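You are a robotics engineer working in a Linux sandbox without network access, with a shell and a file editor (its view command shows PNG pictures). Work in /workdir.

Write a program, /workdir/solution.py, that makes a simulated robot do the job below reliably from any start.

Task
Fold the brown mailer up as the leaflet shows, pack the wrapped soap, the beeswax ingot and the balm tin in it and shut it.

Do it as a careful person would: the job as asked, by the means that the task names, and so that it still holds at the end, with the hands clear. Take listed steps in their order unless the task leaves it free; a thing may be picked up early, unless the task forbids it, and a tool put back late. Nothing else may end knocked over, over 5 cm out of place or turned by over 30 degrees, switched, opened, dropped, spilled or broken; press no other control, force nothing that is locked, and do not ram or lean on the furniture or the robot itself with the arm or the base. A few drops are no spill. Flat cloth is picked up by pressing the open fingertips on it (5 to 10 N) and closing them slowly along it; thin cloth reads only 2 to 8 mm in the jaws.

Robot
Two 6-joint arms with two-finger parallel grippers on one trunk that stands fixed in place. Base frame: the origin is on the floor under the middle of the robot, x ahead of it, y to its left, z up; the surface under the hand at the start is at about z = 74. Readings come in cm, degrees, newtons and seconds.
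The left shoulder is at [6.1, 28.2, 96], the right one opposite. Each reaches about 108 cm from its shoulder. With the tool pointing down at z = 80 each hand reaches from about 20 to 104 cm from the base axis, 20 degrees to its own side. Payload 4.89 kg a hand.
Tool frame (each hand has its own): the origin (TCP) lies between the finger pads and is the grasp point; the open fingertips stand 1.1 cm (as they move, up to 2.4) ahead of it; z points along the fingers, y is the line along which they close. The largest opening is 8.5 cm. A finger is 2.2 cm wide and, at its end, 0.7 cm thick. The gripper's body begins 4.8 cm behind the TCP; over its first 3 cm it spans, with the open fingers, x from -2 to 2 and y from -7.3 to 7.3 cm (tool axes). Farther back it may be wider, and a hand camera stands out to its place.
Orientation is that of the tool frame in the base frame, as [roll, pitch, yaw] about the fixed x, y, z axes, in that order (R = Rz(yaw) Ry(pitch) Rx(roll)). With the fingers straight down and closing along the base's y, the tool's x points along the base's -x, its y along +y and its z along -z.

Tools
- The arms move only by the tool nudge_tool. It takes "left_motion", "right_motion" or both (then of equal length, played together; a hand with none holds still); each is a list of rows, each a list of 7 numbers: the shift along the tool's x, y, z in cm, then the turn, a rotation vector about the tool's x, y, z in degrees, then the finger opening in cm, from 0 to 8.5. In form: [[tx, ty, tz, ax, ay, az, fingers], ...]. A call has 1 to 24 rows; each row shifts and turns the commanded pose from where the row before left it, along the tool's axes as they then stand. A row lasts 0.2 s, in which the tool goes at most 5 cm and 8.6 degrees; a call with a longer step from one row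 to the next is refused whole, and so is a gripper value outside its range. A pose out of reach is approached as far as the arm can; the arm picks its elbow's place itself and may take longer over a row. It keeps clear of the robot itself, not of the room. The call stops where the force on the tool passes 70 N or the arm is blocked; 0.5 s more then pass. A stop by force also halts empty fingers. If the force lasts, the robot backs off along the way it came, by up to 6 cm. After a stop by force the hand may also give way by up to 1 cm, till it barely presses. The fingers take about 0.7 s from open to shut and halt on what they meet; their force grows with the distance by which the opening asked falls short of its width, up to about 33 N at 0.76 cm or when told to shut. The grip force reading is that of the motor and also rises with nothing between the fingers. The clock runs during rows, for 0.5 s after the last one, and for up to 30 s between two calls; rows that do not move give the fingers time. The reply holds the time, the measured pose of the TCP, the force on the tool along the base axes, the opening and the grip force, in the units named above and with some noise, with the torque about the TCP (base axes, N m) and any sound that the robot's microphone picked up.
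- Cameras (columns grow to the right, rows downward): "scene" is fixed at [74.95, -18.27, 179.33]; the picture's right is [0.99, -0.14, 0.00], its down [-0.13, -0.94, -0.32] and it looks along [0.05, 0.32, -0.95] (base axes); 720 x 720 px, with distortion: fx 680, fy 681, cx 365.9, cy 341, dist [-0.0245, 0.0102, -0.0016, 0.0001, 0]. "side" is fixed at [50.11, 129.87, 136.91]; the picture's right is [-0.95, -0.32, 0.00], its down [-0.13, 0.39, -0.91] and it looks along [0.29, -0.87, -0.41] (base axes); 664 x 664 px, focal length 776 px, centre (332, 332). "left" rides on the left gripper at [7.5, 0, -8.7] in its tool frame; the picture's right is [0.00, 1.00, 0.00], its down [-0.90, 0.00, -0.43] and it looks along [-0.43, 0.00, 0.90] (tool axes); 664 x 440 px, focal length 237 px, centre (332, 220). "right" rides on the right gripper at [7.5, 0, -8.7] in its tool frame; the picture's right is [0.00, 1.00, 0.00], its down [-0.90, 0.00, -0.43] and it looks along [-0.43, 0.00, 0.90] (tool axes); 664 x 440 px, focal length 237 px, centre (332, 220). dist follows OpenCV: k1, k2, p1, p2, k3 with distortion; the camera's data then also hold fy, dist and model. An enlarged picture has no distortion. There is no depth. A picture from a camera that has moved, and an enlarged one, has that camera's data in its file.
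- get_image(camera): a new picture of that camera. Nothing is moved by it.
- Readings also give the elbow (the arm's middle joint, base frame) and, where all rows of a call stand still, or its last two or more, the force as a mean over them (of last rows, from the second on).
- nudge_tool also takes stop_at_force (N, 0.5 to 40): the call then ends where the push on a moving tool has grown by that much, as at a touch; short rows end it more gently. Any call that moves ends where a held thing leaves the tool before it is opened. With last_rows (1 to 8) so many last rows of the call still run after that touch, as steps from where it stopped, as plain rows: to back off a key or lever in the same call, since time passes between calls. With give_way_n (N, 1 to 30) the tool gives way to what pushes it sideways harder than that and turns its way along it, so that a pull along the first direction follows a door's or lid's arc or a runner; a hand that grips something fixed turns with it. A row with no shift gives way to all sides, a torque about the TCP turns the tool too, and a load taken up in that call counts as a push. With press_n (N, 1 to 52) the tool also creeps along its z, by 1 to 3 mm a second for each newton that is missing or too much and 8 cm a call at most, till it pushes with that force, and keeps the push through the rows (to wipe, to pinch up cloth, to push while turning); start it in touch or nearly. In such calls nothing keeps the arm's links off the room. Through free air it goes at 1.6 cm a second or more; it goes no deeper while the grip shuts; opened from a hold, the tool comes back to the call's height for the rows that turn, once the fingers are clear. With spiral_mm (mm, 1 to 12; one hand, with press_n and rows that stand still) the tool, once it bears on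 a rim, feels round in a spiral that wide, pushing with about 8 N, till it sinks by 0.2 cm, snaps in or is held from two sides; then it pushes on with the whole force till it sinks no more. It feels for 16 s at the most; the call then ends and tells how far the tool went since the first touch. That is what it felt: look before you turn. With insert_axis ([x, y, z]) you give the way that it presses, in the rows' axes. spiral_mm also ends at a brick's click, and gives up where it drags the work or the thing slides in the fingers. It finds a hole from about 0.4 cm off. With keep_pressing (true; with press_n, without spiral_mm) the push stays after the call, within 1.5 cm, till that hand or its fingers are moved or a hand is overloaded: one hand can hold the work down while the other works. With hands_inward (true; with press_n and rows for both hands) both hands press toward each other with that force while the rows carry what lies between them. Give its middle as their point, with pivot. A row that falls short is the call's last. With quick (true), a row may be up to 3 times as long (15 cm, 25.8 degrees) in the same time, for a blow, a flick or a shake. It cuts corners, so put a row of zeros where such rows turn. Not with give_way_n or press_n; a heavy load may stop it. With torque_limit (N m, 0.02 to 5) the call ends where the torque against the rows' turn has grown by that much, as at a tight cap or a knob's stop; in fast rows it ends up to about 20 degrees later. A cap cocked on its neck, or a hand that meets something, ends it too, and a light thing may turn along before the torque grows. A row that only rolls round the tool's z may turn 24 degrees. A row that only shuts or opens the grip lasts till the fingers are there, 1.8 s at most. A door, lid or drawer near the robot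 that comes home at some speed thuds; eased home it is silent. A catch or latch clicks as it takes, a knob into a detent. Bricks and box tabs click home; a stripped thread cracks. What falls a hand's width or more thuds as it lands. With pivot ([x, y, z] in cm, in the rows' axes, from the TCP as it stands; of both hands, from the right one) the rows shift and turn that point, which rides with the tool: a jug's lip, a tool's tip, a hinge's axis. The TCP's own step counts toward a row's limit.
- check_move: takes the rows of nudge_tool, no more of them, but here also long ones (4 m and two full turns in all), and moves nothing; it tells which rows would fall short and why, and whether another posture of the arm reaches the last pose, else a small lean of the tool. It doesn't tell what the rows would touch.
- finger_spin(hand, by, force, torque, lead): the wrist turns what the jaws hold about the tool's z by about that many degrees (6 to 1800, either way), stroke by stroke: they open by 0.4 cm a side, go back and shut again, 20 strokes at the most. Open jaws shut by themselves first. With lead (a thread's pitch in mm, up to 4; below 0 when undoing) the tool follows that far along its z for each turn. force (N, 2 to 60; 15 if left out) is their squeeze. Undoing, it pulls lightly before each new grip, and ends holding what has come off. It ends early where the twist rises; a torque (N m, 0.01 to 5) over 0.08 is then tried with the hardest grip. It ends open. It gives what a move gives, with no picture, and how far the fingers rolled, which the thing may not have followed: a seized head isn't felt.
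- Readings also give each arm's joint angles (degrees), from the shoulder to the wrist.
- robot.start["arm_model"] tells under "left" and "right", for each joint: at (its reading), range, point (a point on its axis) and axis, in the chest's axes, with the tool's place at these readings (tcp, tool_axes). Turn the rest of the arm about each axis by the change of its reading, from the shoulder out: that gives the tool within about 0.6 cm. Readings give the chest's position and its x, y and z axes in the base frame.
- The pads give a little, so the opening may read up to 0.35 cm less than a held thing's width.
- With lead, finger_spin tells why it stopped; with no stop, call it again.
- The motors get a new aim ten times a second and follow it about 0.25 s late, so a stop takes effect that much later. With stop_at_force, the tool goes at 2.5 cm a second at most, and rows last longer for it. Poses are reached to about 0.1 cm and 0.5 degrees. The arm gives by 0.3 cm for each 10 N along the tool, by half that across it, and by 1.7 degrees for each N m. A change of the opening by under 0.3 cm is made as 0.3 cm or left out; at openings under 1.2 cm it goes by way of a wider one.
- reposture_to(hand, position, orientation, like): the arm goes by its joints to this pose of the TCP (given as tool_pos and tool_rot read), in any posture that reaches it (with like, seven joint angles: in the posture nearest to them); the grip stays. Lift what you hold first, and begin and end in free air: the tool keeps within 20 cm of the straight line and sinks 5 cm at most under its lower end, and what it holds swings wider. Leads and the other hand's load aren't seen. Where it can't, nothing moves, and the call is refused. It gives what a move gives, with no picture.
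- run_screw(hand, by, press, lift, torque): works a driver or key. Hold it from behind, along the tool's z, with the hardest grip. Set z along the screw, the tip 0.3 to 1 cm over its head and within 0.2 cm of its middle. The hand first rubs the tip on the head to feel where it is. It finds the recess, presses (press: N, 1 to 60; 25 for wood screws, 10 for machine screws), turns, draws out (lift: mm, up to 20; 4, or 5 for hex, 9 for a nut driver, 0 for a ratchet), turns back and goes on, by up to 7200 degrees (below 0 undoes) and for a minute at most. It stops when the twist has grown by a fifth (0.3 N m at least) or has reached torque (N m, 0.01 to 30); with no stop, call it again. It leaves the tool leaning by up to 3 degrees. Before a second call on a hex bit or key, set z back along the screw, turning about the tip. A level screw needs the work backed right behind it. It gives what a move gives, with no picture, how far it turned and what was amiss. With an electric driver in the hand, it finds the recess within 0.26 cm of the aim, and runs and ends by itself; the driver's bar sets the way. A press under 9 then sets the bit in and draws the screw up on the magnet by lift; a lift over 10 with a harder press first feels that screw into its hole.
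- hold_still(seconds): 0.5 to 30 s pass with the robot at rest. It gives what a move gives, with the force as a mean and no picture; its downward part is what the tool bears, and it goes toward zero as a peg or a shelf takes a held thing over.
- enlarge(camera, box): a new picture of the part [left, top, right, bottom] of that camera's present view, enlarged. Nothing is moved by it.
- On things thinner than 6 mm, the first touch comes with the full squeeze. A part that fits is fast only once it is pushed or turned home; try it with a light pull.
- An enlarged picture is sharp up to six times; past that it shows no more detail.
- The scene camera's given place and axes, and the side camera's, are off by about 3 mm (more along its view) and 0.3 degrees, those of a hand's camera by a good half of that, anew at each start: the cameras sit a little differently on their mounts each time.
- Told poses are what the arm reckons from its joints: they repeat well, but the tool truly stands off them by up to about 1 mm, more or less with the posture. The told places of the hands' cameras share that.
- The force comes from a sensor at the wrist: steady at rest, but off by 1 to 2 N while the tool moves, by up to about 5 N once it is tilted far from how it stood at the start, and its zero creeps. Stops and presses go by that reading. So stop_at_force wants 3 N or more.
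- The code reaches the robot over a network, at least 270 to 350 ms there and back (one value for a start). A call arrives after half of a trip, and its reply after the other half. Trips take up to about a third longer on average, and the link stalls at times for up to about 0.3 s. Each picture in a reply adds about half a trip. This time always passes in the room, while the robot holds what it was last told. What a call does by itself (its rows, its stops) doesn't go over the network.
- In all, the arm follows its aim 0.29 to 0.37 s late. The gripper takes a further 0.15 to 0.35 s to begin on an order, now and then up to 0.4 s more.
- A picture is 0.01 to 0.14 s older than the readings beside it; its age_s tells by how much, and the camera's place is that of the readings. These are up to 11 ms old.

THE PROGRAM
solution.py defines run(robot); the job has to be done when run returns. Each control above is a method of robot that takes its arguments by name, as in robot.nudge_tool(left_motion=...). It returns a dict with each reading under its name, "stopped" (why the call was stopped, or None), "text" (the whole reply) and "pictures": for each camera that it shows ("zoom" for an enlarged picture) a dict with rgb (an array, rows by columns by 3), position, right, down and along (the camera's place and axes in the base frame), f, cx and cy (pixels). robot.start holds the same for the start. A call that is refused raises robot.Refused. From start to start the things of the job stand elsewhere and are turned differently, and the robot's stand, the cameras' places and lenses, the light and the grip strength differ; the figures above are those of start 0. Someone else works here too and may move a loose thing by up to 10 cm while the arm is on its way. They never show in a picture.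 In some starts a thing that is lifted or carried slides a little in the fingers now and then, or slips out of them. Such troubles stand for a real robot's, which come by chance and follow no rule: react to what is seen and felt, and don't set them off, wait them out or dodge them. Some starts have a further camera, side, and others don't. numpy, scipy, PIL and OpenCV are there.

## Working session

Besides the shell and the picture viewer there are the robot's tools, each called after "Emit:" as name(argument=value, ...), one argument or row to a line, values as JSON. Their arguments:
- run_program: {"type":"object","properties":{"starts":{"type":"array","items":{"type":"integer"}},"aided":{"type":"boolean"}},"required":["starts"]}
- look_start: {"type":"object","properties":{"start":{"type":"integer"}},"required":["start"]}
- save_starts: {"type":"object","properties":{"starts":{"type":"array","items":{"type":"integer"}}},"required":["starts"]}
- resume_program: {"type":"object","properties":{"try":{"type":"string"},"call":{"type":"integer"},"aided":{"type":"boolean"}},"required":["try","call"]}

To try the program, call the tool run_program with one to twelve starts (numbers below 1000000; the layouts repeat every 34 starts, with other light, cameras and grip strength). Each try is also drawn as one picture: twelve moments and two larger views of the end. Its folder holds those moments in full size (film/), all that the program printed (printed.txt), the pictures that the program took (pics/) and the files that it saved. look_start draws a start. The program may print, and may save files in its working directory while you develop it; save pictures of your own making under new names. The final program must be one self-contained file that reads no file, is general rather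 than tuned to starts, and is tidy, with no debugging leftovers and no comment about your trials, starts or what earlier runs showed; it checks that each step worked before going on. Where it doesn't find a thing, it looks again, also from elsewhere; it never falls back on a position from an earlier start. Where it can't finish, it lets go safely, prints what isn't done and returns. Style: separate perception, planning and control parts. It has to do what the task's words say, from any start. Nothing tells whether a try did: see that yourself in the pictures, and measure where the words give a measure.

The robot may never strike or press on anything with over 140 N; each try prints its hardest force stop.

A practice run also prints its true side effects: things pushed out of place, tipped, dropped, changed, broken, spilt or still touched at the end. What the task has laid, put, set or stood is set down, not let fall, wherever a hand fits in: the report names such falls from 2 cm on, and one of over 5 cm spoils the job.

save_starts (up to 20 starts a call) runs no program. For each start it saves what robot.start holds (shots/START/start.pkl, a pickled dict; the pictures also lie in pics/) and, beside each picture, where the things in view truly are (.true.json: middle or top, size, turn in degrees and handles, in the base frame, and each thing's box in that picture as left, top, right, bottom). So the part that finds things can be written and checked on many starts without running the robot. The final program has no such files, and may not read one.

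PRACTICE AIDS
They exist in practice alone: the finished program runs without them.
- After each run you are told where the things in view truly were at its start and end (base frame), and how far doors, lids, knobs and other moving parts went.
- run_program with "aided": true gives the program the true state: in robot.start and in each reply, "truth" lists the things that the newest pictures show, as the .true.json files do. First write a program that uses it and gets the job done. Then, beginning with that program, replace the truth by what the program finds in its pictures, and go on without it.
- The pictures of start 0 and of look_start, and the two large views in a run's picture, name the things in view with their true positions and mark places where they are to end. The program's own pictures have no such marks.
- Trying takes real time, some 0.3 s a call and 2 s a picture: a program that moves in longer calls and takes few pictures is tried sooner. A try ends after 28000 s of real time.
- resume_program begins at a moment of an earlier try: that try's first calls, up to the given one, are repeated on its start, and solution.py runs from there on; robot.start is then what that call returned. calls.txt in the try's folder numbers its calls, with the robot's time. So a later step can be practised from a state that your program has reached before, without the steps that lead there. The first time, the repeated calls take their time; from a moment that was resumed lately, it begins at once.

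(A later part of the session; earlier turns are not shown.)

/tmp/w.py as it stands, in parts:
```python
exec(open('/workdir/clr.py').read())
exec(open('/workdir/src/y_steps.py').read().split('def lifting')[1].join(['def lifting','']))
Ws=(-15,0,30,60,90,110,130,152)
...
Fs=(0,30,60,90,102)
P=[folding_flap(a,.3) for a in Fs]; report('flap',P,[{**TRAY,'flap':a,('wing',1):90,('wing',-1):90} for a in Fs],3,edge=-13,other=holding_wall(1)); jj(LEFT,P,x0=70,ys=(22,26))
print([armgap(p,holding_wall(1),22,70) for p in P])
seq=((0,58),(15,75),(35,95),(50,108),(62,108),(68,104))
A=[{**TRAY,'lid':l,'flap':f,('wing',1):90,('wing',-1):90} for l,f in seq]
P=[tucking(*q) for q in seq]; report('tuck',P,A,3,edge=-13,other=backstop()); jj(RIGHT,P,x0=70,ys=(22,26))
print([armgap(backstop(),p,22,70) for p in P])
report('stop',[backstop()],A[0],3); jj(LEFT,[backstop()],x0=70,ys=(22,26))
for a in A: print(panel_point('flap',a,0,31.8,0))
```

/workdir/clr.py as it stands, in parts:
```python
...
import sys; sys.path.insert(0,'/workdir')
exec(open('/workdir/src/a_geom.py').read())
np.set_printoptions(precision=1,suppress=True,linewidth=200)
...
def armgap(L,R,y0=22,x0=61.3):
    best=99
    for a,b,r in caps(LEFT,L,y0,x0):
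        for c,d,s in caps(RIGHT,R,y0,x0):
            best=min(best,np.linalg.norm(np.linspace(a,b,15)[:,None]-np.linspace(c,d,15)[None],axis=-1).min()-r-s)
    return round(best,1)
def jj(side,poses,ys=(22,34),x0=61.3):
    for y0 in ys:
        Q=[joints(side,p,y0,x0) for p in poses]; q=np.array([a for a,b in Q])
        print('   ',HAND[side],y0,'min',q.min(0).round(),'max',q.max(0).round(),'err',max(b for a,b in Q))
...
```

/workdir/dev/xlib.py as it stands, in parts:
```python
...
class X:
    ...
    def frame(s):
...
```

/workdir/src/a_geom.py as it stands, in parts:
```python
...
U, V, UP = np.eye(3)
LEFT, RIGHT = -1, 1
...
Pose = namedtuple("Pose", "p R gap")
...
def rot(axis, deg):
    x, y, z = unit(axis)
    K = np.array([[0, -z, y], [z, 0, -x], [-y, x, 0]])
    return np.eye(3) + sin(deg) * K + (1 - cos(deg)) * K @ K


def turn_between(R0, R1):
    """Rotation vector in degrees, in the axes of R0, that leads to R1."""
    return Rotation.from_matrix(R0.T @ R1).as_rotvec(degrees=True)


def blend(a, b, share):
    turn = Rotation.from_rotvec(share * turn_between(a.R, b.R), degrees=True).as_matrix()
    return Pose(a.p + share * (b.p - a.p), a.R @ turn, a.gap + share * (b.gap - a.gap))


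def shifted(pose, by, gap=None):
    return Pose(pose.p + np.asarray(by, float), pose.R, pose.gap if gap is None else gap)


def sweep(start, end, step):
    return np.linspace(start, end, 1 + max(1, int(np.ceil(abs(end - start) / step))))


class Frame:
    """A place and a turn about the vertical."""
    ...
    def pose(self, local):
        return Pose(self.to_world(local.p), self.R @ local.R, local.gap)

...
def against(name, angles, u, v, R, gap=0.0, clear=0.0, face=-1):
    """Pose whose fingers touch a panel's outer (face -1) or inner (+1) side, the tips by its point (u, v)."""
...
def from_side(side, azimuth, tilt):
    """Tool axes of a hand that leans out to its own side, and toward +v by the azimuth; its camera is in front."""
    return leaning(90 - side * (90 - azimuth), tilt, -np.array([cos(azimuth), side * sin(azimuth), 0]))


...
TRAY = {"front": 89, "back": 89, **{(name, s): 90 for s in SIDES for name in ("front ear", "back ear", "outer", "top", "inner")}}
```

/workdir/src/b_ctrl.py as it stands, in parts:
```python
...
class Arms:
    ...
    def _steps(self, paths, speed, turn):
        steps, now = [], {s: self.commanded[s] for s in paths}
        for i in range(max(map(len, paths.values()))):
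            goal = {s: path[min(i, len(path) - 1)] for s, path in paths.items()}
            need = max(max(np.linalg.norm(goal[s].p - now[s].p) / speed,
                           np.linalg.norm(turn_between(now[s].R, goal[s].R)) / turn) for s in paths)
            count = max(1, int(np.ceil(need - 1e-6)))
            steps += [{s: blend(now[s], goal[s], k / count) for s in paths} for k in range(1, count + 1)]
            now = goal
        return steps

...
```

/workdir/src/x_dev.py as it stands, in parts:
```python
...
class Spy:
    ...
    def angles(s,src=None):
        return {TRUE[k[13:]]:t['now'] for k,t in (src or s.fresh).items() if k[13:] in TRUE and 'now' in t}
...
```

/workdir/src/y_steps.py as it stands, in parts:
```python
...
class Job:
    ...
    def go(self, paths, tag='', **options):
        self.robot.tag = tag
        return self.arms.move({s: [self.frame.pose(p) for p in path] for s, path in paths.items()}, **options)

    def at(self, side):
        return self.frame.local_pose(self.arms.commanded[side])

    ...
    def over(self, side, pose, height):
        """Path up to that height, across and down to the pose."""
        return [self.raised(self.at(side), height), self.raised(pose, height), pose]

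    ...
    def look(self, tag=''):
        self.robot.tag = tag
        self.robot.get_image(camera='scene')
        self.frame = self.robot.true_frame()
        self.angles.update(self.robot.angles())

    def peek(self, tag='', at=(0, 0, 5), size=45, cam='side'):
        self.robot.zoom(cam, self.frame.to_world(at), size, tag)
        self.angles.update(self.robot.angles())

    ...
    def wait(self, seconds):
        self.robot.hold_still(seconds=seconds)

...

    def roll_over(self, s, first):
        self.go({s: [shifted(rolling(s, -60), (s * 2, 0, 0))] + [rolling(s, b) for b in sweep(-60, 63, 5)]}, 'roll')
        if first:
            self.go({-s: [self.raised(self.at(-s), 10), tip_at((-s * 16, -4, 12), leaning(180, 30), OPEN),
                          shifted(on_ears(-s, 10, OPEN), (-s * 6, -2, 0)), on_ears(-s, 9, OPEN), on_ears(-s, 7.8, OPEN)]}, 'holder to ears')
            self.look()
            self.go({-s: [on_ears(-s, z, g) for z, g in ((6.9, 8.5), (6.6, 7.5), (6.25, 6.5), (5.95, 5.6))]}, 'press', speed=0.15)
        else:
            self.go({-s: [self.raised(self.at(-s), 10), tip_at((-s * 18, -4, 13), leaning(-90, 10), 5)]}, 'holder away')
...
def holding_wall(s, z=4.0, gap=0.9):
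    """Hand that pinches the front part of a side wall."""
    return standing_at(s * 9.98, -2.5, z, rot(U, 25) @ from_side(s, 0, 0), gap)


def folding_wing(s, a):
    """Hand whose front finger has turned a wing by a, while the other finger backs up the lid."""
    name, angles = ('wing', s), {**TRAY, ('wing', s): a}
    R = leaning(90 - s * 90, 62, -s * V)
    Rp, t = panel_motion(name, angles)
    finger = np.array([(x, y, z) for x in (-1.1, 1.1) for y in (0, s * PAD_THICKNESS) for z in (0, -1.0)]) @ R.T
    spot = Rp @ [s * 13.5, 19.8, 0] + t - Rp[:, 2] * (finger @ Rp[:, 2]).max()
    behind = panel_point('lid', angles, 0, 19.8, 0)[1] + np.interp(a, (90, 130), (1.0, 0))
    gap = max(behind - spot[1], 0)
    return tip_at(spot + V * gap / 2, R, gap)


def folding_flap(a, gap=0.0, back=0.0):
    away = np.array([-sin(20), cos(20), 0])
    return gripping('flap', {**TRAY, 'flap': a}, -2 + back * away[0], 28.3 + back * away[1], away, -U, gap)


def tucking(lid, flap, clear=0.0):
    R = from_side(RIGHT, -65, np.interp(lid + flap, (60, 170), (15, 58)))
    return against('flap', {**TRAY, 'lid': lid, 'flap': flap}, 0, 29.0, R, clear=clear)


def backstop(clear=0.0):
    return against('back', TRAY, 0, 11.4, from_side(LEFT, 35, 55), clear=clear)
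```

```bash
cd /workdir; python3 - <<'EOF'
s=open('src/y_steps.py').read()
s=s.replace("(90, 130), (1.0, 0))","(90, 130), (1.0, 0.1))")
s=s.replace("R = from_side(RIGHT, -65, np.interp(lid + flap, (60, 170), (15, 58)))","R = from_side(RIGHT, np.interp(lid + flap, (60, 150), (-35, -60)), np.interp(lid + flap, (60, 170), (35, 58)))")
s=s.replace("from_side(LEFT, 35, 55), clear=clear)","from_side(LEFT, 42, 55) @ rot(UP, 180), clear=clear)")
s=s.replace("    def roll_over(self, s, first):",'''    def hold_wall(self, s, press=True):
        self.go({s: self.over(s, holding_wall(s, 9, 3.2), 13) + [holding_wall(s, 4, 3.2)] + [holding_wall(s)._replace(gap=0)] * 3}, 'pinch wall')
        if press:
            self.go({s: [holding_wall(s, 3.1)._replace(gap=0)]}, 'press', speed=0.3)

    def free_wall(self, s):
        self.go({s: [holding_wall(s)._replace(gap=0)] + [holding_wall(s, 4, 3.2)] * 3 + [holding_wall(s, 9, 3.2), shifted(holding_wall(s, 13, 3.2), (s * 6, -2, 0))]}, 'free wall')

    def slide(self, s, goal):
        self.hold_wall(s, False)
        self.frame = goal
        self.go({s: [holding_wall(s)._replace(gap=0)]}, 'slide', speed=1.0, turn=3)
        self.go({s: [holding_wall(s, 3.1)._replace(gap=0)]}, 'press', speed=0.3)

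    def wing(self, s, over=152):
        start = folding_wing(s, -20)
        self.go({s: [shifted(folding_wing(s, 0), (s * 9, -4, 1)), shifted(start, (s * 7, 0, 0)), start]}, 'behind wing')
        self.go({s: [folding_wing(s, a) for a in sweep(-20, 45, 7)]}, 'break wing')
        self.peek('', (0, 3, 12), 40)
        self.go({s: [folding_wing(s, a) for a in sweep(45, over, 6)]}, 'fold wing')
        self.wait(7)
        self.peek('', (0, 3, 12), 40)
        self.go({s: [folding_wing(s, a) for a in sweep(over, 76, 7)] + [shifted(folding_wing(s, 76), (s * 7, 0, 2))]}, 'ease wing')
        self.peek('', (0, 3, 12), 40)

    def flap(self, over=95):
        self.go({LEFT: [shifted(self.at(LEFT), (-2, 0, 10)), shifted(folding_flap(0, 3, 7), (-5, 0, 0)), folding_flap(0, 3, 6), folding_flap(0, 3)] + [folding_flap(0)] * 3}, 'pinch flap')
        self.go({LEFT: [folding_flap(a) for a in sweep(0, over, 5)]}, 'fold flap')
        self.wait(7)
        self.peek('', (0, 3, 12), 40)
        self.go({LEFT: [folding_flap(a) for a in sweep(over, 55, 5)] + [folding_flap(55, 3)] * 3 + [folding_flap(55, 3, 7)]}, 'ease flap')
        self.peek('', (0, 3, 12), 40)

    def tuck(self):
        self.free_wall(RIGHT)
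        stop = backstop(0.1)
        self.go({LEFT: [shifted(self.at(LEFT), (-18, 0, 0)), shifted(stop, (-18, 6, 12)), shifted(stop, (-4, 4, 1)), stop]}, 'backstop')
        L0, F0 = self.angles.get('lid', 0), self.angles['flap']
        self.go({RIGHT: [shifted(tucking(L0, F0, 3), (12, -8, 0)), tucking(L0, F0, 3), tucking(L0, F0, 0.3)]}, 'to flap')
        way = [(L0, F0), (15, 75), (35, 95), (50, 108), (62, 108), (68, 104)]
        for a, b in zip(way, way[1:]):
            self.go({RIGHT: [tucking(*q) for q in np.linspace(a, b, 7)]}, f'tuck {b}')
            self.peek('', (0, 0, 10), 36)
        self.go({RIGHT: [tucking(68, 104, 2.5)]}, 'off')
        self.peek('', (0, 0, 10), 36)

    def shut(self):
        R = from_side(RIGHT, -60, 30)
        on_lid = lambda a, clear=0.0: against('lid', {**TRAY, 'lid': a}, 0, 24, R, clear=clear)
        self.go({RIGHT: [shifted(self.at(RIGHT), (0, 0, 7)), on_lid(55, 1)] + [on_lid(a) for a in sweep(60, 89, 3)]}, 'shut')
        self.peek('', (0, 0, 6), 30)
        self.go({RIGHT: [on_lid(94)]}, 'home', speed=0.2, stop_at_force=10)
        self.wait(7)
        self.peek('', (0, 0, 6), 30)
        self.go({RIGHT: [on_lid(90, 2), shifted(on_lid(90, 10), (14, 0, 0))], LEFT: [shifted(self.at(LEFT), (-1, 2, 0)), shifted(self.at(LEFT), (-16, 2, 12))]}, 'clear')
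        self.peek('', (0, 0, 6), 30)

    def roll_over(self, s, first):''')
open('src/y_steps.py','w').write(s)
EOF
python3 /tmp/w.py | tail -16
cat > src/e22.py <<'EOF'
def main(j):
    r=j.robot; j.look('resume')
    j.slide(LEFT,Frame(70.5,22,74,-90))
    j.look('slid')
    j.wing(RIGHT)
    j.free_wall(LEFT); j.hold_wall(RIGHT)
    j.look()
    j.wing(LEFT)
    j.flap()
    j.look()
    j.tuck()
    j.shut()
    j.wait(10)
    j.look()
EOF
./mk e22; tail -1 runs/038_start33/calls.txt
```

```text
    left 22 min [ -6.  21.  73. 103.  64. -94.] max [ -4.  61. 120. 271.  70. -89.] err 0.0
    left 26 min [-12.  21.  74. 102.  58. -98.] max [ -7.  61. 122. 272.  70. -87.] err 0.0
[np.float64(18.4), np.float64(12.2), np.float64(8.6), np.float64(7.7), np.float64(7.8)]
tuck pad-flap -0.1@0; link-flap 0.9@0; pad-front 1.2@5; pad-lid 2.1@2; link-lid 2.3@5; link-front 2.4@5
    right 22 min [ 31.  45.  59. 140.  77.  70.] max [ 42.  56.  88. 201. 100.  97.] err 0.0
    right 26 min [ 33.  49.  50. 137.  78.  72.] max [ 45.  58.  81. 197. 103.  98.] err 0.0
[np.float64(16.0), np.float64(11.7), np.float64(9.1), np.float64(10.1), np.float64(12.1), np.float64(12.9)]
stop pad-back -0.0@0; pad-lid 0.8@0; link-lid 1.2@0; link-back 1.3@0; body-lid 2.0@0; conn-Lwing 2.3@0; conn-lid 2.3@0
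    left 22 min [ -6.  71.  31.  55.  57. 117.] max [ -6.  71.  31.  55.  57. 117.] err 0.0
    left 26 min [ -9.  71.  31.  54.  59. 115.] max [ -9.  71.  31.  54.  59. 115.] err 0.0
[ 0.   1.7 22.9]
[ 0.  -2.6 19.3]
[ 0.  -5.3 13.5]
[ 0.  -5.4  9.5]
[ 0.  -5.7  7. ]
[ 0.  -6.   5.7]
137 329.4 s get_image
```

```bash
cd /workdir; sed -i 's/Frame(70.5,22/Frame(69.5,22/' src/e22.py; ./mk e22
```

```text
(no output)
```

Emit:
resume_program(
  try="038_start33",
  call=137,
  aided=true,
)

```text
start 33: the program ran to its end; ended at 434 s after 37 calls; force stops 0; side effects: none; picture: runs/039_start33/film.png
truly, at the start (base frame, cm): brown mailer middle [73.3, 28.8, 74.1], turned -97.0 degrees; wrapped soap middle [89.6, -13.8, 75.8], turned -15.0 degrees; brown mailer inside top [73.7, 28.8, 74.3], turned -97.0 degrees; beeswax ingot middle [87.5, -21.7, 75.7], turned -15.0 degrees; balm tin middle [85.5, -29.7, 75.7], turned -15.0 degrees; brown mailer front wall middle [63.6, 30.0, 74.1], turned to 0.0 degrees (shut 90.0, open 0.0); brown mailer right front ear middle [62.2, 17.2, 74.1], turned to -0.0 degrees (shut 90.0, open 0.0); brown mailer right outer wall middle [71.7, 15.2, 74.1], turned to 0.0 degrees (shut 90.0, open 0.0); brown mailer right wall top middle [71.3, 11.5, 74.1], turned to 0.0 degrees (shut 90.0, open 0.0); brown mailer back wall middle [83.0, 27.7, 74.1], turned to -0.0 degrees (shut 90.0, open 0.0); brown mailer right inner wall middle [70.8, 7.8, 74.1], turned to 0.0 degrees (shut 90.0, open 0.0); brown mailer left front ear middle [65.2, 42.8, 74.1], turned to -0.0 degrees (shut 90.0, open 0.0); brown mailer right back ear middle [81.4, 14.9, 74.1], turned to 0.0 degrees (shut 90.0, open 0.0); brown mailer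 left outer wall middle [74.9, 42.5, 74.1], turned to 0.0 degrees (shut 90.0, open 0.0); brown mailer left wall top middle [75.3, 46.2, 74.1], turned to 0.0 degrees (shut 90.0, open 0.0); brown mailer left back ear middle [84.4, 40.5, 74.1], turned to 0.0 degrees (shut 90.0, open 0.0)
truly, at the end (base frame, cm): brown mailer middle [69.3, 22.2, 74.1], turned -90.0 degrees; wrapped soap middle [89.6, -13.8, 75.8], turned -15.0 degrees; brown mailer inside top [69.7, 22.2, 74.3], turned -90.0 degrees; beeswax ingot middle [87.5, -21.7, 75.7], turned -15.0 degrees; balm tin middle [85.5, -29.7, 75.7], turned -15.0 degrees; brown mailer right wall top middle [69.3, 12.2, 81.0], turned to 83.4 degrees (shut 90.0, open 0.0); brown mailer right lid wing middle [73.3, 13.0, 87.3], turned to 88.2 degrees (shut 90.0, open 0.0); brown mailer right front ear middle [65.7, 12.2, 77.4], turned to 89.6 degrees (shut 90.0, open 0.0); brown mailer right outer wall middle [69.3, 11.9, 77.6], turned to 89.6 degrees (shut 90.0, open 0.0); brown mailer right inner wall middle [69.3, 12.6, 77.7], turned to 96.0 degrees (shut 90.0, open 0.0); brown mailer left lid wing middle [73.3, 31.5, 87.3], turned to 87.9 degrees (shut 90.0, open 0.0); brown mailer tuck flap middle [73.5, 22.2, 95.2], turned to 54.7 degrees (shut 90.0, open 0.0); brown mailer front wall middle [62.9, 22.3, 77.5], turned to 89.5 degrees (shut 90.0, open 0.0); brown mailer lid middle [75.9, 22.2, 87.2], turned to -0.0 degrees (shut 90.0, open 0.0); brown mailer left wall top middle [69.3, 32.3, 81.0], turned to 87.8 degrees (shut 90.0, open 0.0); brown mailer left outer wall middle [69.3, 32.6, 77.6], turned to 89.6 degrees (shut 90.0, open 0.0)
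truly, parts that move: brown mailer front wall turns from 90 (shut) to 0 (open) degrees: 0 at the start, 0 to 89.5 on the way, 89.5 at the end; brown mailer right front ear turns from 90 (shut) to 0 (open) degrees: -0 at the start, -0 to 108.4 on the way, 89.6 at the end; brown mailer right outer wall turns from 90 (shut) to 0 (open) degrees: 0 at the start, 0 to 94.4 on the way, 89.6 at the end; brown mailer right wall top turns from 90 (shut) to 0 (open) degrees: 0 at the start, 0 to 86.1 on the way, 83.4 at the end; brown mailer back wall turns from 90 (shut) to 0 (open) degrees: -0 at the start, -0 to 90.1 on the way, 89.3 at the end; brown mailer right inner wall turns from 90 (shut) to 0 (open) degrees: 0 at the start, 0 to 112.3 on the way, 96 at the end; brown mailer left front ear turns from 90 (shut) to 0 (open) degrees: -0 at the start, -0 to 90 on the way, 89.6 at the end; brown mailer right back ear turns from 90 (shut) to 0 (open) degrees: 0 at the start, 0 to 106.6 on the way, 89.6 at the end
FAIL a pose was out of reach
```

```bash
cd /workdir; ./lg 039 +1 250 | sed -E 's/ [LR](fear|bear|outer|inner|top)=[0-9.]+//g' | head -80
```

```text
/workdir/runs/039_start33
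[1] resume LOOK scene ([61.7, 22.2, 74.1], -90.0, 0)
[2] pinch wall t=334.0 | l [-10. -2.48 4.45] F[0.8 0.4 0.8] g0.95/29 p-5
[3] slide t=336.5 | l [-9.99 -2.55 4.44] F[ 0.7 -0.4 1.6] g0.95/30 p-4
[4] press t=338.0 | l [-10. -2.55 4.42] F[ 0.8 -2.6 20.7] g0.95/30 p-4
[5] slid LOOK scene ([69.4, 22.0, 74.1], -90.0, 0) front=89.2 back=89.2
[6] behind wing t=343.7 | l [-10.01 -2.43 4.42] F[ 0.5 -3.9 22.2] g0.95/30 p-4 | r [12.81 9.22 13.38] F[1.1 1.7 0.9] g0.0/24 p11
[7] break wing t=346.9 | l [-10. -2.42 4.4 ] F[ 0.5 -2.3 18.4] g0.95/30 p-4 | r [13.06 6.09 13.47] F[3.4 3.7 0.7] g3.53/0 p11
[8] LOOK side ([69.3, 21.9, 74.3], -91.0, 1) Rwing=22.7 front=89.3
[9] LOOK side ([69.3, 21.9, 74.3], -91.0, 1) Rwing=22.9 front=89.3
[10] fold wing t=352.5 | l [-10. -2.39 4.4 ] F[-0.3 -0.2 17.6] g0.95/30 p-4 | r [ 5.63 5.53 13.47] F[ 2.6 -0. 0.8] g2.6/0 p17
[11] t=360.3 | l [-9.99 -2.38 4.4 ] F[-0.1 0.4 16.4] g0.95/30 p-4
[12] LOOK side ([69.5, 22.0, 74.2], -90.0, 1) Rwing=148.9 lid=-1.1 front=89.4 flap=1.0
[13] ease wing t=364.5 | l [-9.99 -2.38 4.39] F[ 0.1 0.1 17.9] g0.95/30 p-4 | r [17.99 5.2 15.56] F[0.4 0.8 0.7] g5.07/0 p8
[14] LOOK side ([69.5, 22.0, 74.1], -90.0, 0) front=89.4 Rwing=88.3 back=89.8 lid=-1.1
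[15] free wall t=367.9 | l [-15.94 -4.57 13.5 ] F[0.5 0.6 1.3] g3.25/0 p-12
[16] pinch wall t=374.5 | r [ 9.97 -2.49 4.38] F[ 0.7 -0.5 1.1] g0.95/30 p37
[17] press t=376.0 | r [ 9.95 -2.48 4.3 ] F[ 1.1 -0. 15.1] g0.95/30 p37
[18] LOOK scene ([69.3, 22.1, 74.1], -90.0, 0) Rwing=88.3 front=89.4 back=89.8
[19] behind wing t=381.5 | l [-12.88 9.15 13.49] F[-0.1 0.1 -0.3] g0.0/24 p-23 | r [10.05 -2.38 4.31] F[ 1.5 -0.5 14.4] g0.95/30 p37
[20] break wing t=384.6 | l [-13.04 5.94 13.57] F[-3.4 2. -0.3] g3.53/0 p-24 | r [10.01 -2.39 4.3 ] F[ 1.6 -0.8 14.5] g0.95/30 p37
[21] LOOK side ([69.1, 22.2, 74.3], -89.0, 1) Lwing=22.4 Rwing=88.3 front=89.4
[22] fold wing t=389.8 | l [-5.65 5.42 13.59] F[-1.4 -0.4 0. ] g2.6/1 p-19 | r [10.05 -2.39 4.29] F[ 2.1 -1.3 14.2] g0.95/30 p37
[23] t=397.6 | r [10.04 -2.39 4.29] F[ 2. -1.6 14.7] g0.95/30 p37
[24] LOOK side ([69.3, 22.1, 74.2], -90.0, 1) Lwing=148.2 lid=-1.6 Rwing=88.2 front=89.5 flap=1.0
[25] ease wing t=402.7 | l [-17.89 5.22 15.66] F[-0.2 -0.3 -0.6] g5.07/0 p-28 | r [10.02 -2.38 4.29] F[ 0.8 -0.1 14.1] g0.95/30 p37
[26] LOOK side ([69.4, 22.1, 74.1], -90.0, 0) Rwing=88.2 front=89.5 Lwing=88.0 back=90.1 lid=-1.2
[27] pinch flap t=409.2 | l [-1.88 6.71 22.04] F[ 0.6 -0.1 -0.6] g0.28/25 p-4 | r [10.02 -2.37 4.29] F[ 0.8 -1.2 14.6] g0.95/30 p37
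[28] fold flap t=414.1 | l [-1.95 3.95 19.29] F[3.4 0.1 4.1] g0.28/25 p-6 | r [ 9.97 -2.32 4.28] F[-1.1 1.1 14.4] g0.95/30 p37
[29] t=421.9 | l [-1.95 3.98 19.26] F[3.6 0.7 4.7] g0.28/25 p-6 | r [ 9.97 -2.32 4.27] F[-0.9 0. 13.5] g0.95/30 p37
[30] LOOK side ([69.4, 22.2, 74.1], -90.0, 0) flap=93.8 Lwing=87.9 Rwing=88.2 front=89.5
[31] ease flap t=426.5 | l [-4.41 -0.76 24.77] F[1.6 1.3 1.2] g3.0/0 p-10 | r [ 9.97 -2.32 4.27] F[-0.4 1.3 13.1] g0.95/30 p37
[32] LOOK side ([69.4, 22.2, 74.1], -90.0, 0) flap=54.8 Rwing=88.2 front=89.5 back=89.3 Lwing=87.9
[33] LOOK scene ([69.4, 22.2, 74.1], -90.0, 0) flap=54.8 Rwing=88.2 front=89.5 back=89.3 Lwing=87.9
[34] free wall t=430.5 | r [15.94 -4.58 13.4 ] F[ 0.1 -1.2 1. ] g3.25/0 p34
[35] backstop t=433.5 | l [-20.02 4.43 22.25] F[0.4 0.7 0.8] g1.79/0 p-32 ['left hand out of reach, approached as far as the arm can: row 10 (row 10: joint 6 at its end (1 is at the shoulder); short by 1.3 cm and 8.0 degrees)']
FAIL a pose was out of reach clock: 433.5
left_tool_pos: [72.79, 44.03, 97.52]
left_tool_rot: [121.7, 8.1, 34.9]
left_contact_force: [0.7, -0.4, 0.8]
left_ft_torque: [0.15, 0.11, -0.09]
left_finger_gap: 1.79
left_gripper_force: 0.0
left_joint angles: [-32.4, 24.2, 0.0, 103.5, 123.5, 31.5, -175.2]
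left_elbow: [21.1, 50.69, 134.8]
left hand out of reach, approached as far as the arm can: row 10 (row 10: joint 6 at its end (1 is at the shoulder); short by 1.3 cm and 8.0 degrees)
right_tool_pos: [63.83, 6.25, 89.54]
right_tool_rot: [-179.8, 25.1, -179.8]
right_contact_force: [-0.8, 0.2, 0.4]
right_ft_torque: [-0.08, -0.08, -0.05]
right_finger_gap: 3.25
right_gripper_force: 0.0
right_joint angles: [34.1, 36.1, 0.0, 88.9, 146.1, 103.9, 31.3]
right_elbow: [26.41, -27.39, 130.3]
left joints allow a turn about the tool's z of: [0.0, -350.0]
chest position: [0.0, -0.02, 96.0]
chest axes: [[1.0, -0.0001, 0.0001], [0.0001, 1.0, 0.0], [-0.0001, 0.0, 1.0]]
[36] LOOK scene ([69.3, 22.2, 74.1], -90.0, 0) Rwing=88.2 Lwing=87.9 flap=54.7 front=89.5
[37] LOOK side ([69.3, 22.2, 74.1], -90.0, 0) Rwing=88.2 Lwing=87.9 flap=54.7 front=89.5
```

```bash
cd /workdir; python3 - <<'EOF'
s=open('src/a_geom.py').read()
a=s.index("def blend(a, b, share):"); b=s.index("def shifted")
s=s[:a]+'''DOWNWARD = np.diag([-1.0, 1.0, -1.0])  # tool axes of a hand that points down, its camera toward the robot


def lean_and_roll(R):
    """A hand's turn from DOWNWARD: a lean (a rotation vector) after a roll about its own axis, in radians."""
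    axis = np.cross(-UP, R[:, 2])
    lean = axis / max(np.linalg.norm(axis), 1e-9) * np.arccos(np.clip(-R[2, 2], -1, 1))
    rolled = (Rotation.from_rotvec(lean).as_matrix() @ DOWNWARD).T @ R
    return np.append(lean, np.arctan2(rolled[1, 0], rolled[0, 0]))


def blend(a, b, share):
    """A pose between two in the base frame; the hand rolls the way that keeps the wrist off its stop."""
    turn = (1 - share) * lean_and_roll(a.R) + share * lean_and_roll(b.R)
    R = Rotation.from_rotvec(turn[:3]).as_matrix() @ DOWNWARD @ rot(UP, np.degrees(turn[3]))
    return Pose(a.p + share * (b.p - a.p), R, a.gap + share * (b.gap - a.gap))


def angle_between(a, b):
    """An upper bound on how far the hand turns, in degrees, as it blends from one pose to the other."""
    change = lean_and_roll(b.R) - lean_and_roll(a.R)
    return np.degrees(np.linalg.norm(change[:3]) + abs(change[3]))


'''+s[b:]
open('src/a_geom.py','w').write(s)
s=open('src/b_ctrl.py').read()
s=s.replace("np.linalg.norm(turn_between(now[s].R, goal[s].R)) / turn)","angle_between(now[s], goal[s]) / turn)")
open('src/b_ctrl.py','w').write(s)
EOF
cat > src/e23.py <<'EOF'
def main(j):
    r=j.robot; j.look('resume')
    j.arms.commanded[RIGHT]=j.frame.pose(holding_wall(RIGHT,3.1)._replace(gap=0))
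    j.tuck()
    j.shut()
    j.wait(10)
    j.look()
EOF
./mk e23
```

```text
(no output)
```

Emit:
resume_program(
  try="039_start33",
  call=170,
  aided=true,
)

```text
start 33: the program ran to its end; ended at 443 s after 6 calls; force stops 0; side effects: none; picture: runs/040_start33/film.png
truly, at the start (base frame, cm): brown mailer middle [73.3, 28.8, 74.1], turned -97.0 degrees; wrapped soap middle [89.6, -13.8, 75.8], turned -15.0 degrees; brown mailer inside top [73.7, 28.8, 74.3], turned -97.0 degrees; beeswax ingot middle [87.5, -21.7, 75.7], turned -15.0 degrees; balm tin middle [85.5, -29.7, 75.7], turned -15.0 degrees; brown mailer front wall middle [63.6, 30.0, 74.1], turned to 0.0 degrees (shut 90.0, open 0.0); brown mailer right front ear middle [62.2, 17.2, 74.1], turned to -0.0 degrees (shut 90.0, open 0.0); brown mailer right outer wall middle [71.7, 15.2, 74.1], turned to 0.0 degrees (shut 90.0, open 0.0); brown mailer right wall top middle [71.3, 11.5, 74.1], turned to 0.0 degrees (shut 90.0, open 0.0); brown mailer back wall middle [83.0, 27.7, 74.1], turned to -0.0 degrees (shut 90.0, open 0.0); brown mailer right inner wall middle [70.8, 7.8, 74.1], turned to 0.0 degrees (shut 90.0, open 0.0); brown mailer left front ear middle [65.2, 42.8, 74.1], turned to -0.0 degrees (shut 90.0, open 0.0); brown mailer right back ear middle [81.4, 14.9, 74.1], turned to 0.0 degrees (shut 90.0, open 0.0); brown mailer left outer wall middle [74.9, 42.5, 74.1], turned to 0.0 degrees (shut 90.0, open 0.0); brown mailer left wall top middle [75.3, 46.2, 74.1], turned to 0.0 degrees (shut 90.0, open 0.0); brown mailer left back ear middle [84.4, 40.5, 74.1], turned to 0.0 degrees (shut 90.0, open 0.0)
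truly, at the end (base frame, cm): brown mailer middle [69.3, 22.1, 74.1], turned -90.0 degrees; wrapped soap middle [89.6, -13.8, 75.8], turned -15.0 degrees; brown mailer inside top [69.7, 22.1, 74.3], turned -90.0 degrees; beeswax ingot middle [87.5, -21.7, 75.7], turned -15.0 degrees; balm tin middle [85.5, -29.7, 75.7], turned -15.0 degrees; brown mailer right wall top middle [69.2, 12.1, 81.0], turned to 83.4 degrees (shut 90.0, open 0.0); brown mailer right lid wing middle [73.3, 12.8, 87.3], turned to 86.7 degrees (shut 90.0, open 0.0); brown mailer right front ear middle [65.7, 12.1, 77.4], turned to 89.6 degrees (shut 90.0, open 0.0); brown mailer right outer wall middle [69.2, 11.8, 77.6], turned to 89.6 degrees (shut 90.0, open 0.0); brown mailer right inner wall middle [69.2, 12.5, 77.7], turned to 96.0 degrees (shut 90.0, open 0.0); brown mailer left lid wing middle [73.3, 31.4, 87.3], turned to 88.5 degrees (shut 90.0, open 0.0); brown mailer right back ear middle [72.8, 12.1, 77.5], turned to 89.6 degrees (shut 90.0, open 0.0); brown mailer tuck flap middle [73.5, 22.1, 95.2], turned to 55.1 degrees (shut 90.0, open 0.0); brown mailer front wall middle [62.8, 22.1, 77.5], turned to 89.6 degrees (shut 90.0, open 0.0); brown mailer lid middle [75.9, 22.1, 87.2], turned to -0.3 degrees (shut 90.0, open 0.0); brown mailer left wall top middle [69.3, 32.1, 81.0], turned to 87.9 degrees (shut 90.0, open 0.0)
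truly, parts that move: brown mailer front wall turns from 90 (shut) to 0 (open) degrees: 0 at the start, 0 to 89.6 on the way, 89.6 at the end; brown mailer right front ear turns from 90 (shut) to 0 (open) degrees: -0 at the start, -0 to 89.6 on the way, 89.6 at the end; brown mailer right outer wall turns from 90 (shut) to 0 (open) degrees: 0 at the start, 0 to 90.3 on the way, 89.6 at the end; brown mailer right wall top turns from 90 (shut) to 0 (open) degrees: 0 at the start, 0 to 85.3 on the way, 83.4 at the end; brown mailer back wall turns from 90 (shut) to 0 (open) degrees: -0 at the start, -0 to 90 on the way, 89.2 at the end; brown mailer right inner wall turns from 90 (shut) to 0 (open) degrees: 0 at the start, 0 to 96 on the way, 96 at the end; brown mailer left front ear turns from 90 (shut) to 0 (open) degrees: -0 at the start, -0 to 89.9 on the way, 89.6 at the end; brown mailer right back ear turns from 90 (shut) to 0 (open) degrees: 0 at the start, 0 to 90 on the way, 89.6 at the end
FAIL a pose was out of reach
```

```bash
cd /workdir; ./lg 040 +1 250 | sed -E 's/ [LR](fear|bear|outer|inner|top)=[0-9.]+//g' | head -50
```

```text
/workdir/runs/040_start33
[1] resume LOOK scene ([69.4, 22.2, 74.1], -90.0, 0) flap=55.1 Rwing=86.7 front=89.6 back=89.2 Lwing=88.5
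[2] free wall t=430.4 | r [16.13 -4.47 13.38] F[-0.1 -1.1 0.9] g3.25/0 p34
[3] backstop t=437.7 | l [-20.2 6.24 20.38] F[-0.3 0.5 -0.2] g1.48/0 p-24
[4] t=442.3 | l [-18.44 11.92 17.71] F[-1.5 -0.2 -1.5] g0.36/0 p-18 ['left hand out of reach, approached as far as the arm can: row 18 (row 18: joint 3 at its end (1 is at the shoulder); short by 0.6 cm and 6.0 degrees)']
FAIL a pose was out of reach clock: 442.3
left_tool_pos: [82.49, 41.95, 93.38]
left_tool_rot: [139.2, -25.1, -60.8]
left_contact_force: [-0.2, 1.5, -1.5]
left_ft_torque: [-0.29, 0.09, 0.11]
left_finger_gap: 0.36
left_gripper_force: 0.0
left_joint angles: [-18.3, 73.3, 0.0, 4.7, 37.7, 64.0, 81.7]
left_elbow: [44.93, 54.1, 108.21]
left hand out of reach, approached as far as the arm can: row 18 (row 18: joint 3 at its end (1 is at the shoulder); short by 0.6 cm and 6.0 degrees)
right_tool_pos: [63.79, 6.06, 89.55]
right_tool_rot: [-179.8, 25.0, 179.9]
right_contact_force: [-1.0, -0.4, 0.7]
right_ft_torque: [-0.01, -0.1, -0.01]
right_finger_gap: 3.25
right_gripper_force: 0.1
right_joint angles: [33.9, 35.9, 0.0, 89.1, 146.1, 103.9, 31.5]
right_elbow: [26.3, -27.52, 130.38]
left joints allow a turn about the tool's z of: [250.0, -90.0]
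chest position: [-0.01, -0.03, 96.0]
chest axes: [[1.0, 0.0, 0.0001], [0.0, 1.0, 0.0001], [-0.0001, -0.0001, 1.0]]
[5] LOOK scene ([69.3, 22.1, 74.1], -90.0, 0) Rwing=86.7 Lwing=88.5 flap=55.1 front=89.6
[6] LOOK side ([69.3, 22.1, 74.1], -90.0, 0) Rwing=86.7 Lwing=88.5 flap=55.1 front=89.6
```

```bash
cd /workdir; python3 - <<'EOF'
s=open('src/y_steps.py').read()
a=s.index("def tucking")
s=s[:a]+'''def tucking(lid, flap, clear=0.0):
    R = from_side(LEFT, -65, np.interp(lid + flap, (60, 170), (22, 56)))
    return against('flap', {**TRAY, 'lid': lid, 'flap': flap}, 5.0, 29.0, R, clear=clear)


def backstop(clear=0.0):
    return against('back', TRAY, 7.0, 11.2, from_side(RIGHT, 15, 58), clear=clear)
'''
a=s.index("    def tuck(self):"); b=s.index("    def roll_over")
s=s[:a]+'''    def tuck(self):
        self.free_wall(RIGHT)
        stop = backstop(0.1)
        self.go({RIGHT: [shifted(stop, (12, 1, 4)), shifted(stop, (4, 1, 0)), shifted(stop, (0, 1, 0)), stop]}, 'backstop')
        L0, F0 = self.angles.get('lid', 0), self.angles['flap']
        self.go({LEFT: [shifted(tucking(L0, F0, 4), (-4, -3, 0)), tucking(L0, F0, 3), tucking(L0, F0, 0.3)]}, 'to flap')
        way = [(L0, F0), (15, 75), (35, 95), (50, 108), (62, 108), (68, 104)]
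        for a, b in zip(way, way[1:]):
            self.go({LEFT: [tucking(*q) for q in np.linspace(a, b, 7)]}, f'tuck {b}')
            self.peek('', (0, 0, 10), 36)
        self.go({LEFT: [tucking(68, 104, 2.5)]}, 'off')
        self.peek('', (0, 0, 10), 36)

    def shut(self):
        R = from_side(LEFT, -60, 25)
        on_lid = lambda a, clear=0.0: against('lid', {**TRAY, 'lid': a}, 0, 24, R, clear=clear)
        self.go({LEFT: [shifted(self.at(LEFT), (0, 0, 7)), on_lid(55, 1)] + [on_lid(a) for a in sweep(60, 89, 3)]}, 'shut')
        self.peek('', (0, 0, 6), 30)
        self.go({LEFT: [on_lid(94)]}, 'home', speed=0.2, stop_at_force=10)
        self.wait(7)
        self.peek('', (0, 0, 6), 30)
        self.go({LEFT: [on_lid(90, 2), shifted(on_lid(90, 10), (-18, 0, 0))], RIGHT: [shifted(self.at(RIGHT), (1, 1.5, 0)), shifted(self.at(RIGHT), (14, 0, 10))]}, 'clear')
        self.peek('', (0, 0, 6), 30)

'''+s[b:]
open('src/y_steps.py','w').write(s)
s=open('/tmp/w.py').read()
s=s.replace("jj(RIGHT,P,x0=70,ys=(22,26))\nprint([armgap(backstop(),p,22,70)","jj(LEFT,P,x0=70,ys=(22,26))\nprint([armgap(p,backstop(),22,70)").replace("jj(LEFT,[backstop()]","jj(RIGHT,[backstop()]")
open('/tmp/w.py','w').write(s)
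EOF
python3 /tmp/w.py | tail -13; ./mk e23
```

```text
tuck pad-flap -0.1@0; link-flap 0.9@0; pad-front 1.2@5; pad-lid 2.2@2; link-lid 2.3@5; link-front 2.6@5
    left 22 min [  3.  20.  93. 138.  72.  73.] max [  7.  41. 132. 227.  83.  77.] err 0.0
    left 26 min [ -3.  18.  95. 138.  67.  70.] max [  3.  40. 135. 227.  82.  74.] err 0.0
[np.float64(20.9), np.float64(21.9), np.float64(23.2), np.float64(24.0), np.float64(24.6), np.float64(24.9)]
stop pad-back -0.0@0; link-Router 0.5@0; pad-lid 0.5@0; link-lid 0.6@0; link-Rwing 0.6@0; link-back 0.6@0; link-Rtop 0.7@0; pad-Rwing 0.7@0; link-Rback ear 0.8@0; pad-Rback ear 0.8@0; pad-Router 1.0@0; link-Rinner 1.0@0; pad-Rinner 1.1@0; pad-Rtop 1.2@0
    right 22 min [ 15.  69.  49. 119.  32.   1.] max [ 15.  69.  49. 119.  32.   1.] err 0.0
    right 26 min [ 18.  72.  43. 120.  32.   6.] max [ 18.  72.  43. 120.  32.   6.] err 0.0
[ 0.   1.7 22.9]
[ 0.  -2.6 19.3]
[ 0.  -5.3 13.5]
[ 0.  -5.4  9.5]
[ 0.  -5.7  7. ]
[ 0.  -6.   5.7]
```

Emit:
resume_program(
  try="039_start33",
  call=170,
  aided=true,
)

```text
start 33: the program ran to its end; ended at 488 s after 27 calls; force stops 0; side effects: none; picture: runs/041_start33/film.png
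truly, at the start (base frame, cm): brown mailer middle [73.3, 28.8, 74.1], turned -97.0 degrees; wrapped soap middle [89.6, -13.8, 75.8], turned -15.0 degrees; brown mailer inside top [73.7, 28.8, 74.3], turned -97.0 degrees; beeswax ingot middle [87.5, -21.7, 75.7], turned -15.0 degrees; balm tin middle [85.5, -29.7, 75.7], turned -15.0 degrees; brown mailer front wall middle [63.6, 30.0, 74.1], turned to 0.0 degrees (shut 90.0, open 0.0); brown mailer right front ear middle [62.2, 17.2, 74.1], turned to -0.0 degrees (shut 90.0, open 0.0); brown mailer right outer wall middle [71.7, 15.2, 74.1], turned to 0.0 degrees (shut 90.0, open 0.0); brown mailer right wall top middle [71.3, 11.5, 74.1], turned to 0.0 degrees (shut 90.0, open 0.0); brown mailer back wall middle [83.0, 27.7, 74.1], turned to -0.0 degrees (shut 90.0, open 0.0); brown mailer right inner wall middle [70.8, 7.8, 74.1], turned to 0.0 degrees (shut 90.0, open 0.0); brown mailer left front ear middle [65.2, 42.8, 74.1], turned to -0.0 degrees (shut 90.0, open 0.0); brown mailer right back ear middle [81.4, 14.9, 74.1], turned to 0.0 degrees (shut 90.0, open 0.0); brown mailer left outer wall middle [74.9, 42.5, 74.1], turned to 0.0 degrees (shut 90.0, open 0.0); brown mailer left wall top middle [75.3, 46.2, 74.1], turned to 0.0 degrees (shut 90.0, open 0.0); brown mailer left back ear middle [84.4, 40.5, 74.1], turned to 0.0 degrees (shut 90.0, open 0.0)
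truly, at the end (base frame, cm): brown mailer middle [74.9, 23.3, 74.1], turned -116.0 degrees; wrapped soap middle [89.6, -13.8, 75.8], turned -15.0 degrees; brown mailer inside top [75.3, 23.1, 74.3], turned -116.0 degrees; beeswax ingot middle [87.5, -21.7, 75.7], turned -15.0 degrees; balm tin middle [85.5, -29.7, 75.7], turned -15.0 degrees; brown mailer tuck flap middle [70.9, 25.3, 90.1], turned to 62.0 degrees (shut 90.0, open 0.0); brown mailer right lid wing middle [71.1, 14.8, 84.3], turned to 87.5 degrees (shut 90.0, open 0.0); brown mailer right back ear middle [73.6, 12.8, 77.4], turned to 89.6 degrees (shut 90.0, open 0.0); brown mailer right wall top middle [70.5, 14.3, 81.0], turned to 83.3 degrees (shut 90.0, open 0.0); brown mailer left lid wing middle [79.4, 31.4, 84.3], turned to 88.5 degrees (shut 90.0, open 0.0); brown mailer right outer wall middle [70.3, 14.0, 77.6], turned to 89.6 degrees (shut 90.0, open 0.0); brown mailer right inner wall middle [70.6, 14.6, 77.7], turned to 96.0 degrees (shut 90.0, open 0.0); brown mailer left front ear middle [76.2, 33.8, 77.4], turned to 89.6 degrees (shut 90.0, open 0.0); brown mailer left wall top middle [79.4, 32.2, 81.0], turned to 87.9 degrees (shut 90.0, open 0.0); brown mailer front wall middle [69.2, 26.1, 77.5], turned to 89.8 degrees (shut 90.0, open 0.0); brown mailer lid middle [77.1, 22.2, 85.8], turned to 37.6 degrees (shut 90.0, open 0.0)
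truly, parts that move: brown mailer front wall turns from 90 (shut) to 0 (open) degrees: 0 at the start, 0 to 89.8 on the way, 89.8 at the end; brown mailer right front ear turns from 90 (shut) to 0 (open) degrees: -0 at the start, -0 to 89.6 on the way, 89.6 at the end; brown mailer right outer wall turns from 90 (shut) to 0 (open) degrees: 0 at the start, 0 to 89.9 on the way, 89.6 at the end; brown mailer right wall top turns from 90 (shut) to 0 (open) degrees: 0 at the start, 0 to 84.5 on the way, 83.3 at the end; brown mailer back wall turns from 90 (shut) to 0 (open) degrees: -0 at the start, -0 to 91.1 on the way, 90.9 at the end; brown mailer right inner wall turns from 90 (shut) to 0 (open) degrees: 0 at the start, 0 to 96 on the way, 96 at the end; brown mailer left front ear turns from 90 (shut) to 0 (open) degrees: -0 at the start, -0 to 89.6 on the way, 89.6 at the end; brown mailer right back ear turns from 90 (shut) to 0 (open) degrees: 0 at the start, 0 to 89.6 on the way, 89.6 at the end
```

```bash
cd /workdir; ./lg 041 +1 250 | sed -E 's/ [LR](fear|bear|outer|inner|top)=[0-9.]+//g' | head -50
```

```text
/workdir/runs/041_start33
[1] resume LOOK scene ([69.4, 22.2, 74.1], -90.0, 0) flap=55.1 Rwing=86.7 front=89.6 back=89.2 Lwing=88.5
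[2] free wall t=430.4 | r [16.13 -4.47 13.38] F[-0.1 -1.1 0.9] g3.25/0 p34
[3] backstop t=434.4 | r [7.08 7.94 4.87] F[ 0.8 1. -0.2] g0.0/24 p16
[4] to flap t=441.0 | l [ 0.7 3.84 25.28] F[0.7 0.7 1. ] g0.0/25 p2
[5] t=442.7 | l [ 4.91 4.74 22.36] F[1. 0.4 1. ] g0.0/24 p7
[6] tuck (15, 75) t=445.1 | l [ 4.93 0.16 19.67] F[-0.2 1.2 2.6] g0.0/24 p6
[7] LOOK side ([69.3, 22.1, 74.2], -90.0, 0) flap=72.3 Rwing=86.7 back=91.1 lid=12.4 Lwing=88.5 front=89.6
[8] LOOK side ([69.3, 22.1, 74.2], -90.0, 0) flap=72.4 Rwing=86.7 back=91.1 lid=12.4 Lwing=88.5 front=89.6
[9] tuck (35, 95) t=448.3 | l [ 4.92 -3.55 15.74] F[ 1. -1.1 5.9] g0.0/24 p4
[10] LOOK side ([69.3, 22.1, 74.1], -90.0, 0) flap=92.2 Rwing=86.9 back=91.1 lid=33.5 front=89.6 Lwing=88.5
[11] tuck (50, 108) t=451.1 | l [ 4.9 -5.05 12.51] F[ 0.7 -2.8 5.9] g0.0/20 p3
[12] LOOK side ([69.7, 22.2, 74.1], -90.0, 0) flap=97.0 Rwing=88.3 back=91.1 lid=50.3 front=89.6 Lwing=88.5
[13] tuck (62, 108) t=453.9 | l [ 4.94 -6.04 9.98] F[ 1.5 -3. 4.2] g0.0/24 p3
[14] LOOK side ([69.8, 22.2, 74.1], -90.0, 0) flap=95.5 Rwing=88.6 front=89.6 back=91.1 lid=62.3 Lwing=88.6
[15] tuck (68, 104) t=456.7 | l [ 4.9 -6.47 8.64] F[-0.3 -2.3 4. ] g0.0/24 p3 | r [7.09 8.02 4.9 ] F[1.5 3.7 0.7] g0.0/25 p16
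[16] LOOK side ([69.8, 22.2, 74.1], -90.0, 0) flap=91.0 front=89.6 Rwing=88.7 back=91.1 lid=68.7 Lwing=88.7
[17] off t=458.3 | l [ 4.87 -8.78 9.06] F[2.6 0.5 1. ] g0.0/24 p3
[18] LOOK side ([69.8, 22.2, 74.1], -90.0, 0) flap=68.5 Rwing=88.6 front=89.6 back=91.1 lid=63.7 Lwing=88.6
[19] shut t=463.3 | l [-0.09 -4.39 7.8 ] F[-1.5 -1.1 2.6] g0.0/24 p1
[20] LOOK side ([73.0, 23.9, 74.1], -114.0, 0) flap=103.4 front=89.6 back=90.9 Rwing=88.5 lid=58.4 Lwing=88.5
[21] home t=465.7 | l [-0.14 -4.41 6.99] F[-0.5 -3.1 4.6] g0.0/24 p1
[22] t=473.4 | l [-0.14 -4.4 6.97] F[ 0. -2.5 4. ] g0.0/24 p1
[23] LOOK side ([73.1, 23.8, 74.1], -114.0, 0) flap=104.4 front=89.8 back=90.9 Rwing=88.5 lid=60.6 Lwing=88.5
[24] clear t=476.2 | l [-18.14 -4.1 17.56] F[0.3 0.5 0.6] g0.0/24 p-20 | r [21.01 8.06 14.9 ] F[0.5 0.6 0.3] g0.0/24 p6
[25] LOOK side ([74.9, 23.3, 74.1], -116.0, 0) flap=62.0 Rwing=87.5 Lwing=88.5 front=89.8 lid=37.6
[26] t=487.4 
[27] LOOK scene ([74.9, 23.3, 74.1], -116.0, 0) flap=62.0 Rwing=87.5 Lwing=88.5 front=89.8 lid=37.6
```

```bash
cd /workdir; python3 - <<'EOF'
s=open('src/y_steps.py').read()
s=s.replace("{**TRAY, 'lid': lid, 'flap': flap}, 5.0, 29.0","{**TRAY, 'back': 91, 'lid': lid, 'flap': flap}, 5.5, 29.3")
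s=s.replace("against('back', TRAY, 7.0","against('back', {'back': 91}, 7.0").replace("stop = backstop(0.1)","stop = backstop(-0.1)")
s=s.replace("way = [(L0, F0), (15, 75), (35, 95), (50, 108), (62, 108), (68, 104)]","way = [(L0, F0), (15, 78), (33, 102), (48, 120), (60, 119), (68, 111)]").replace("tucking(68, 104, 2.5)","tucking(68, 111, 3)")
open('src/y_steps.py','w').write(s)
EOF
./mk e23
```

```text
(no output)
```

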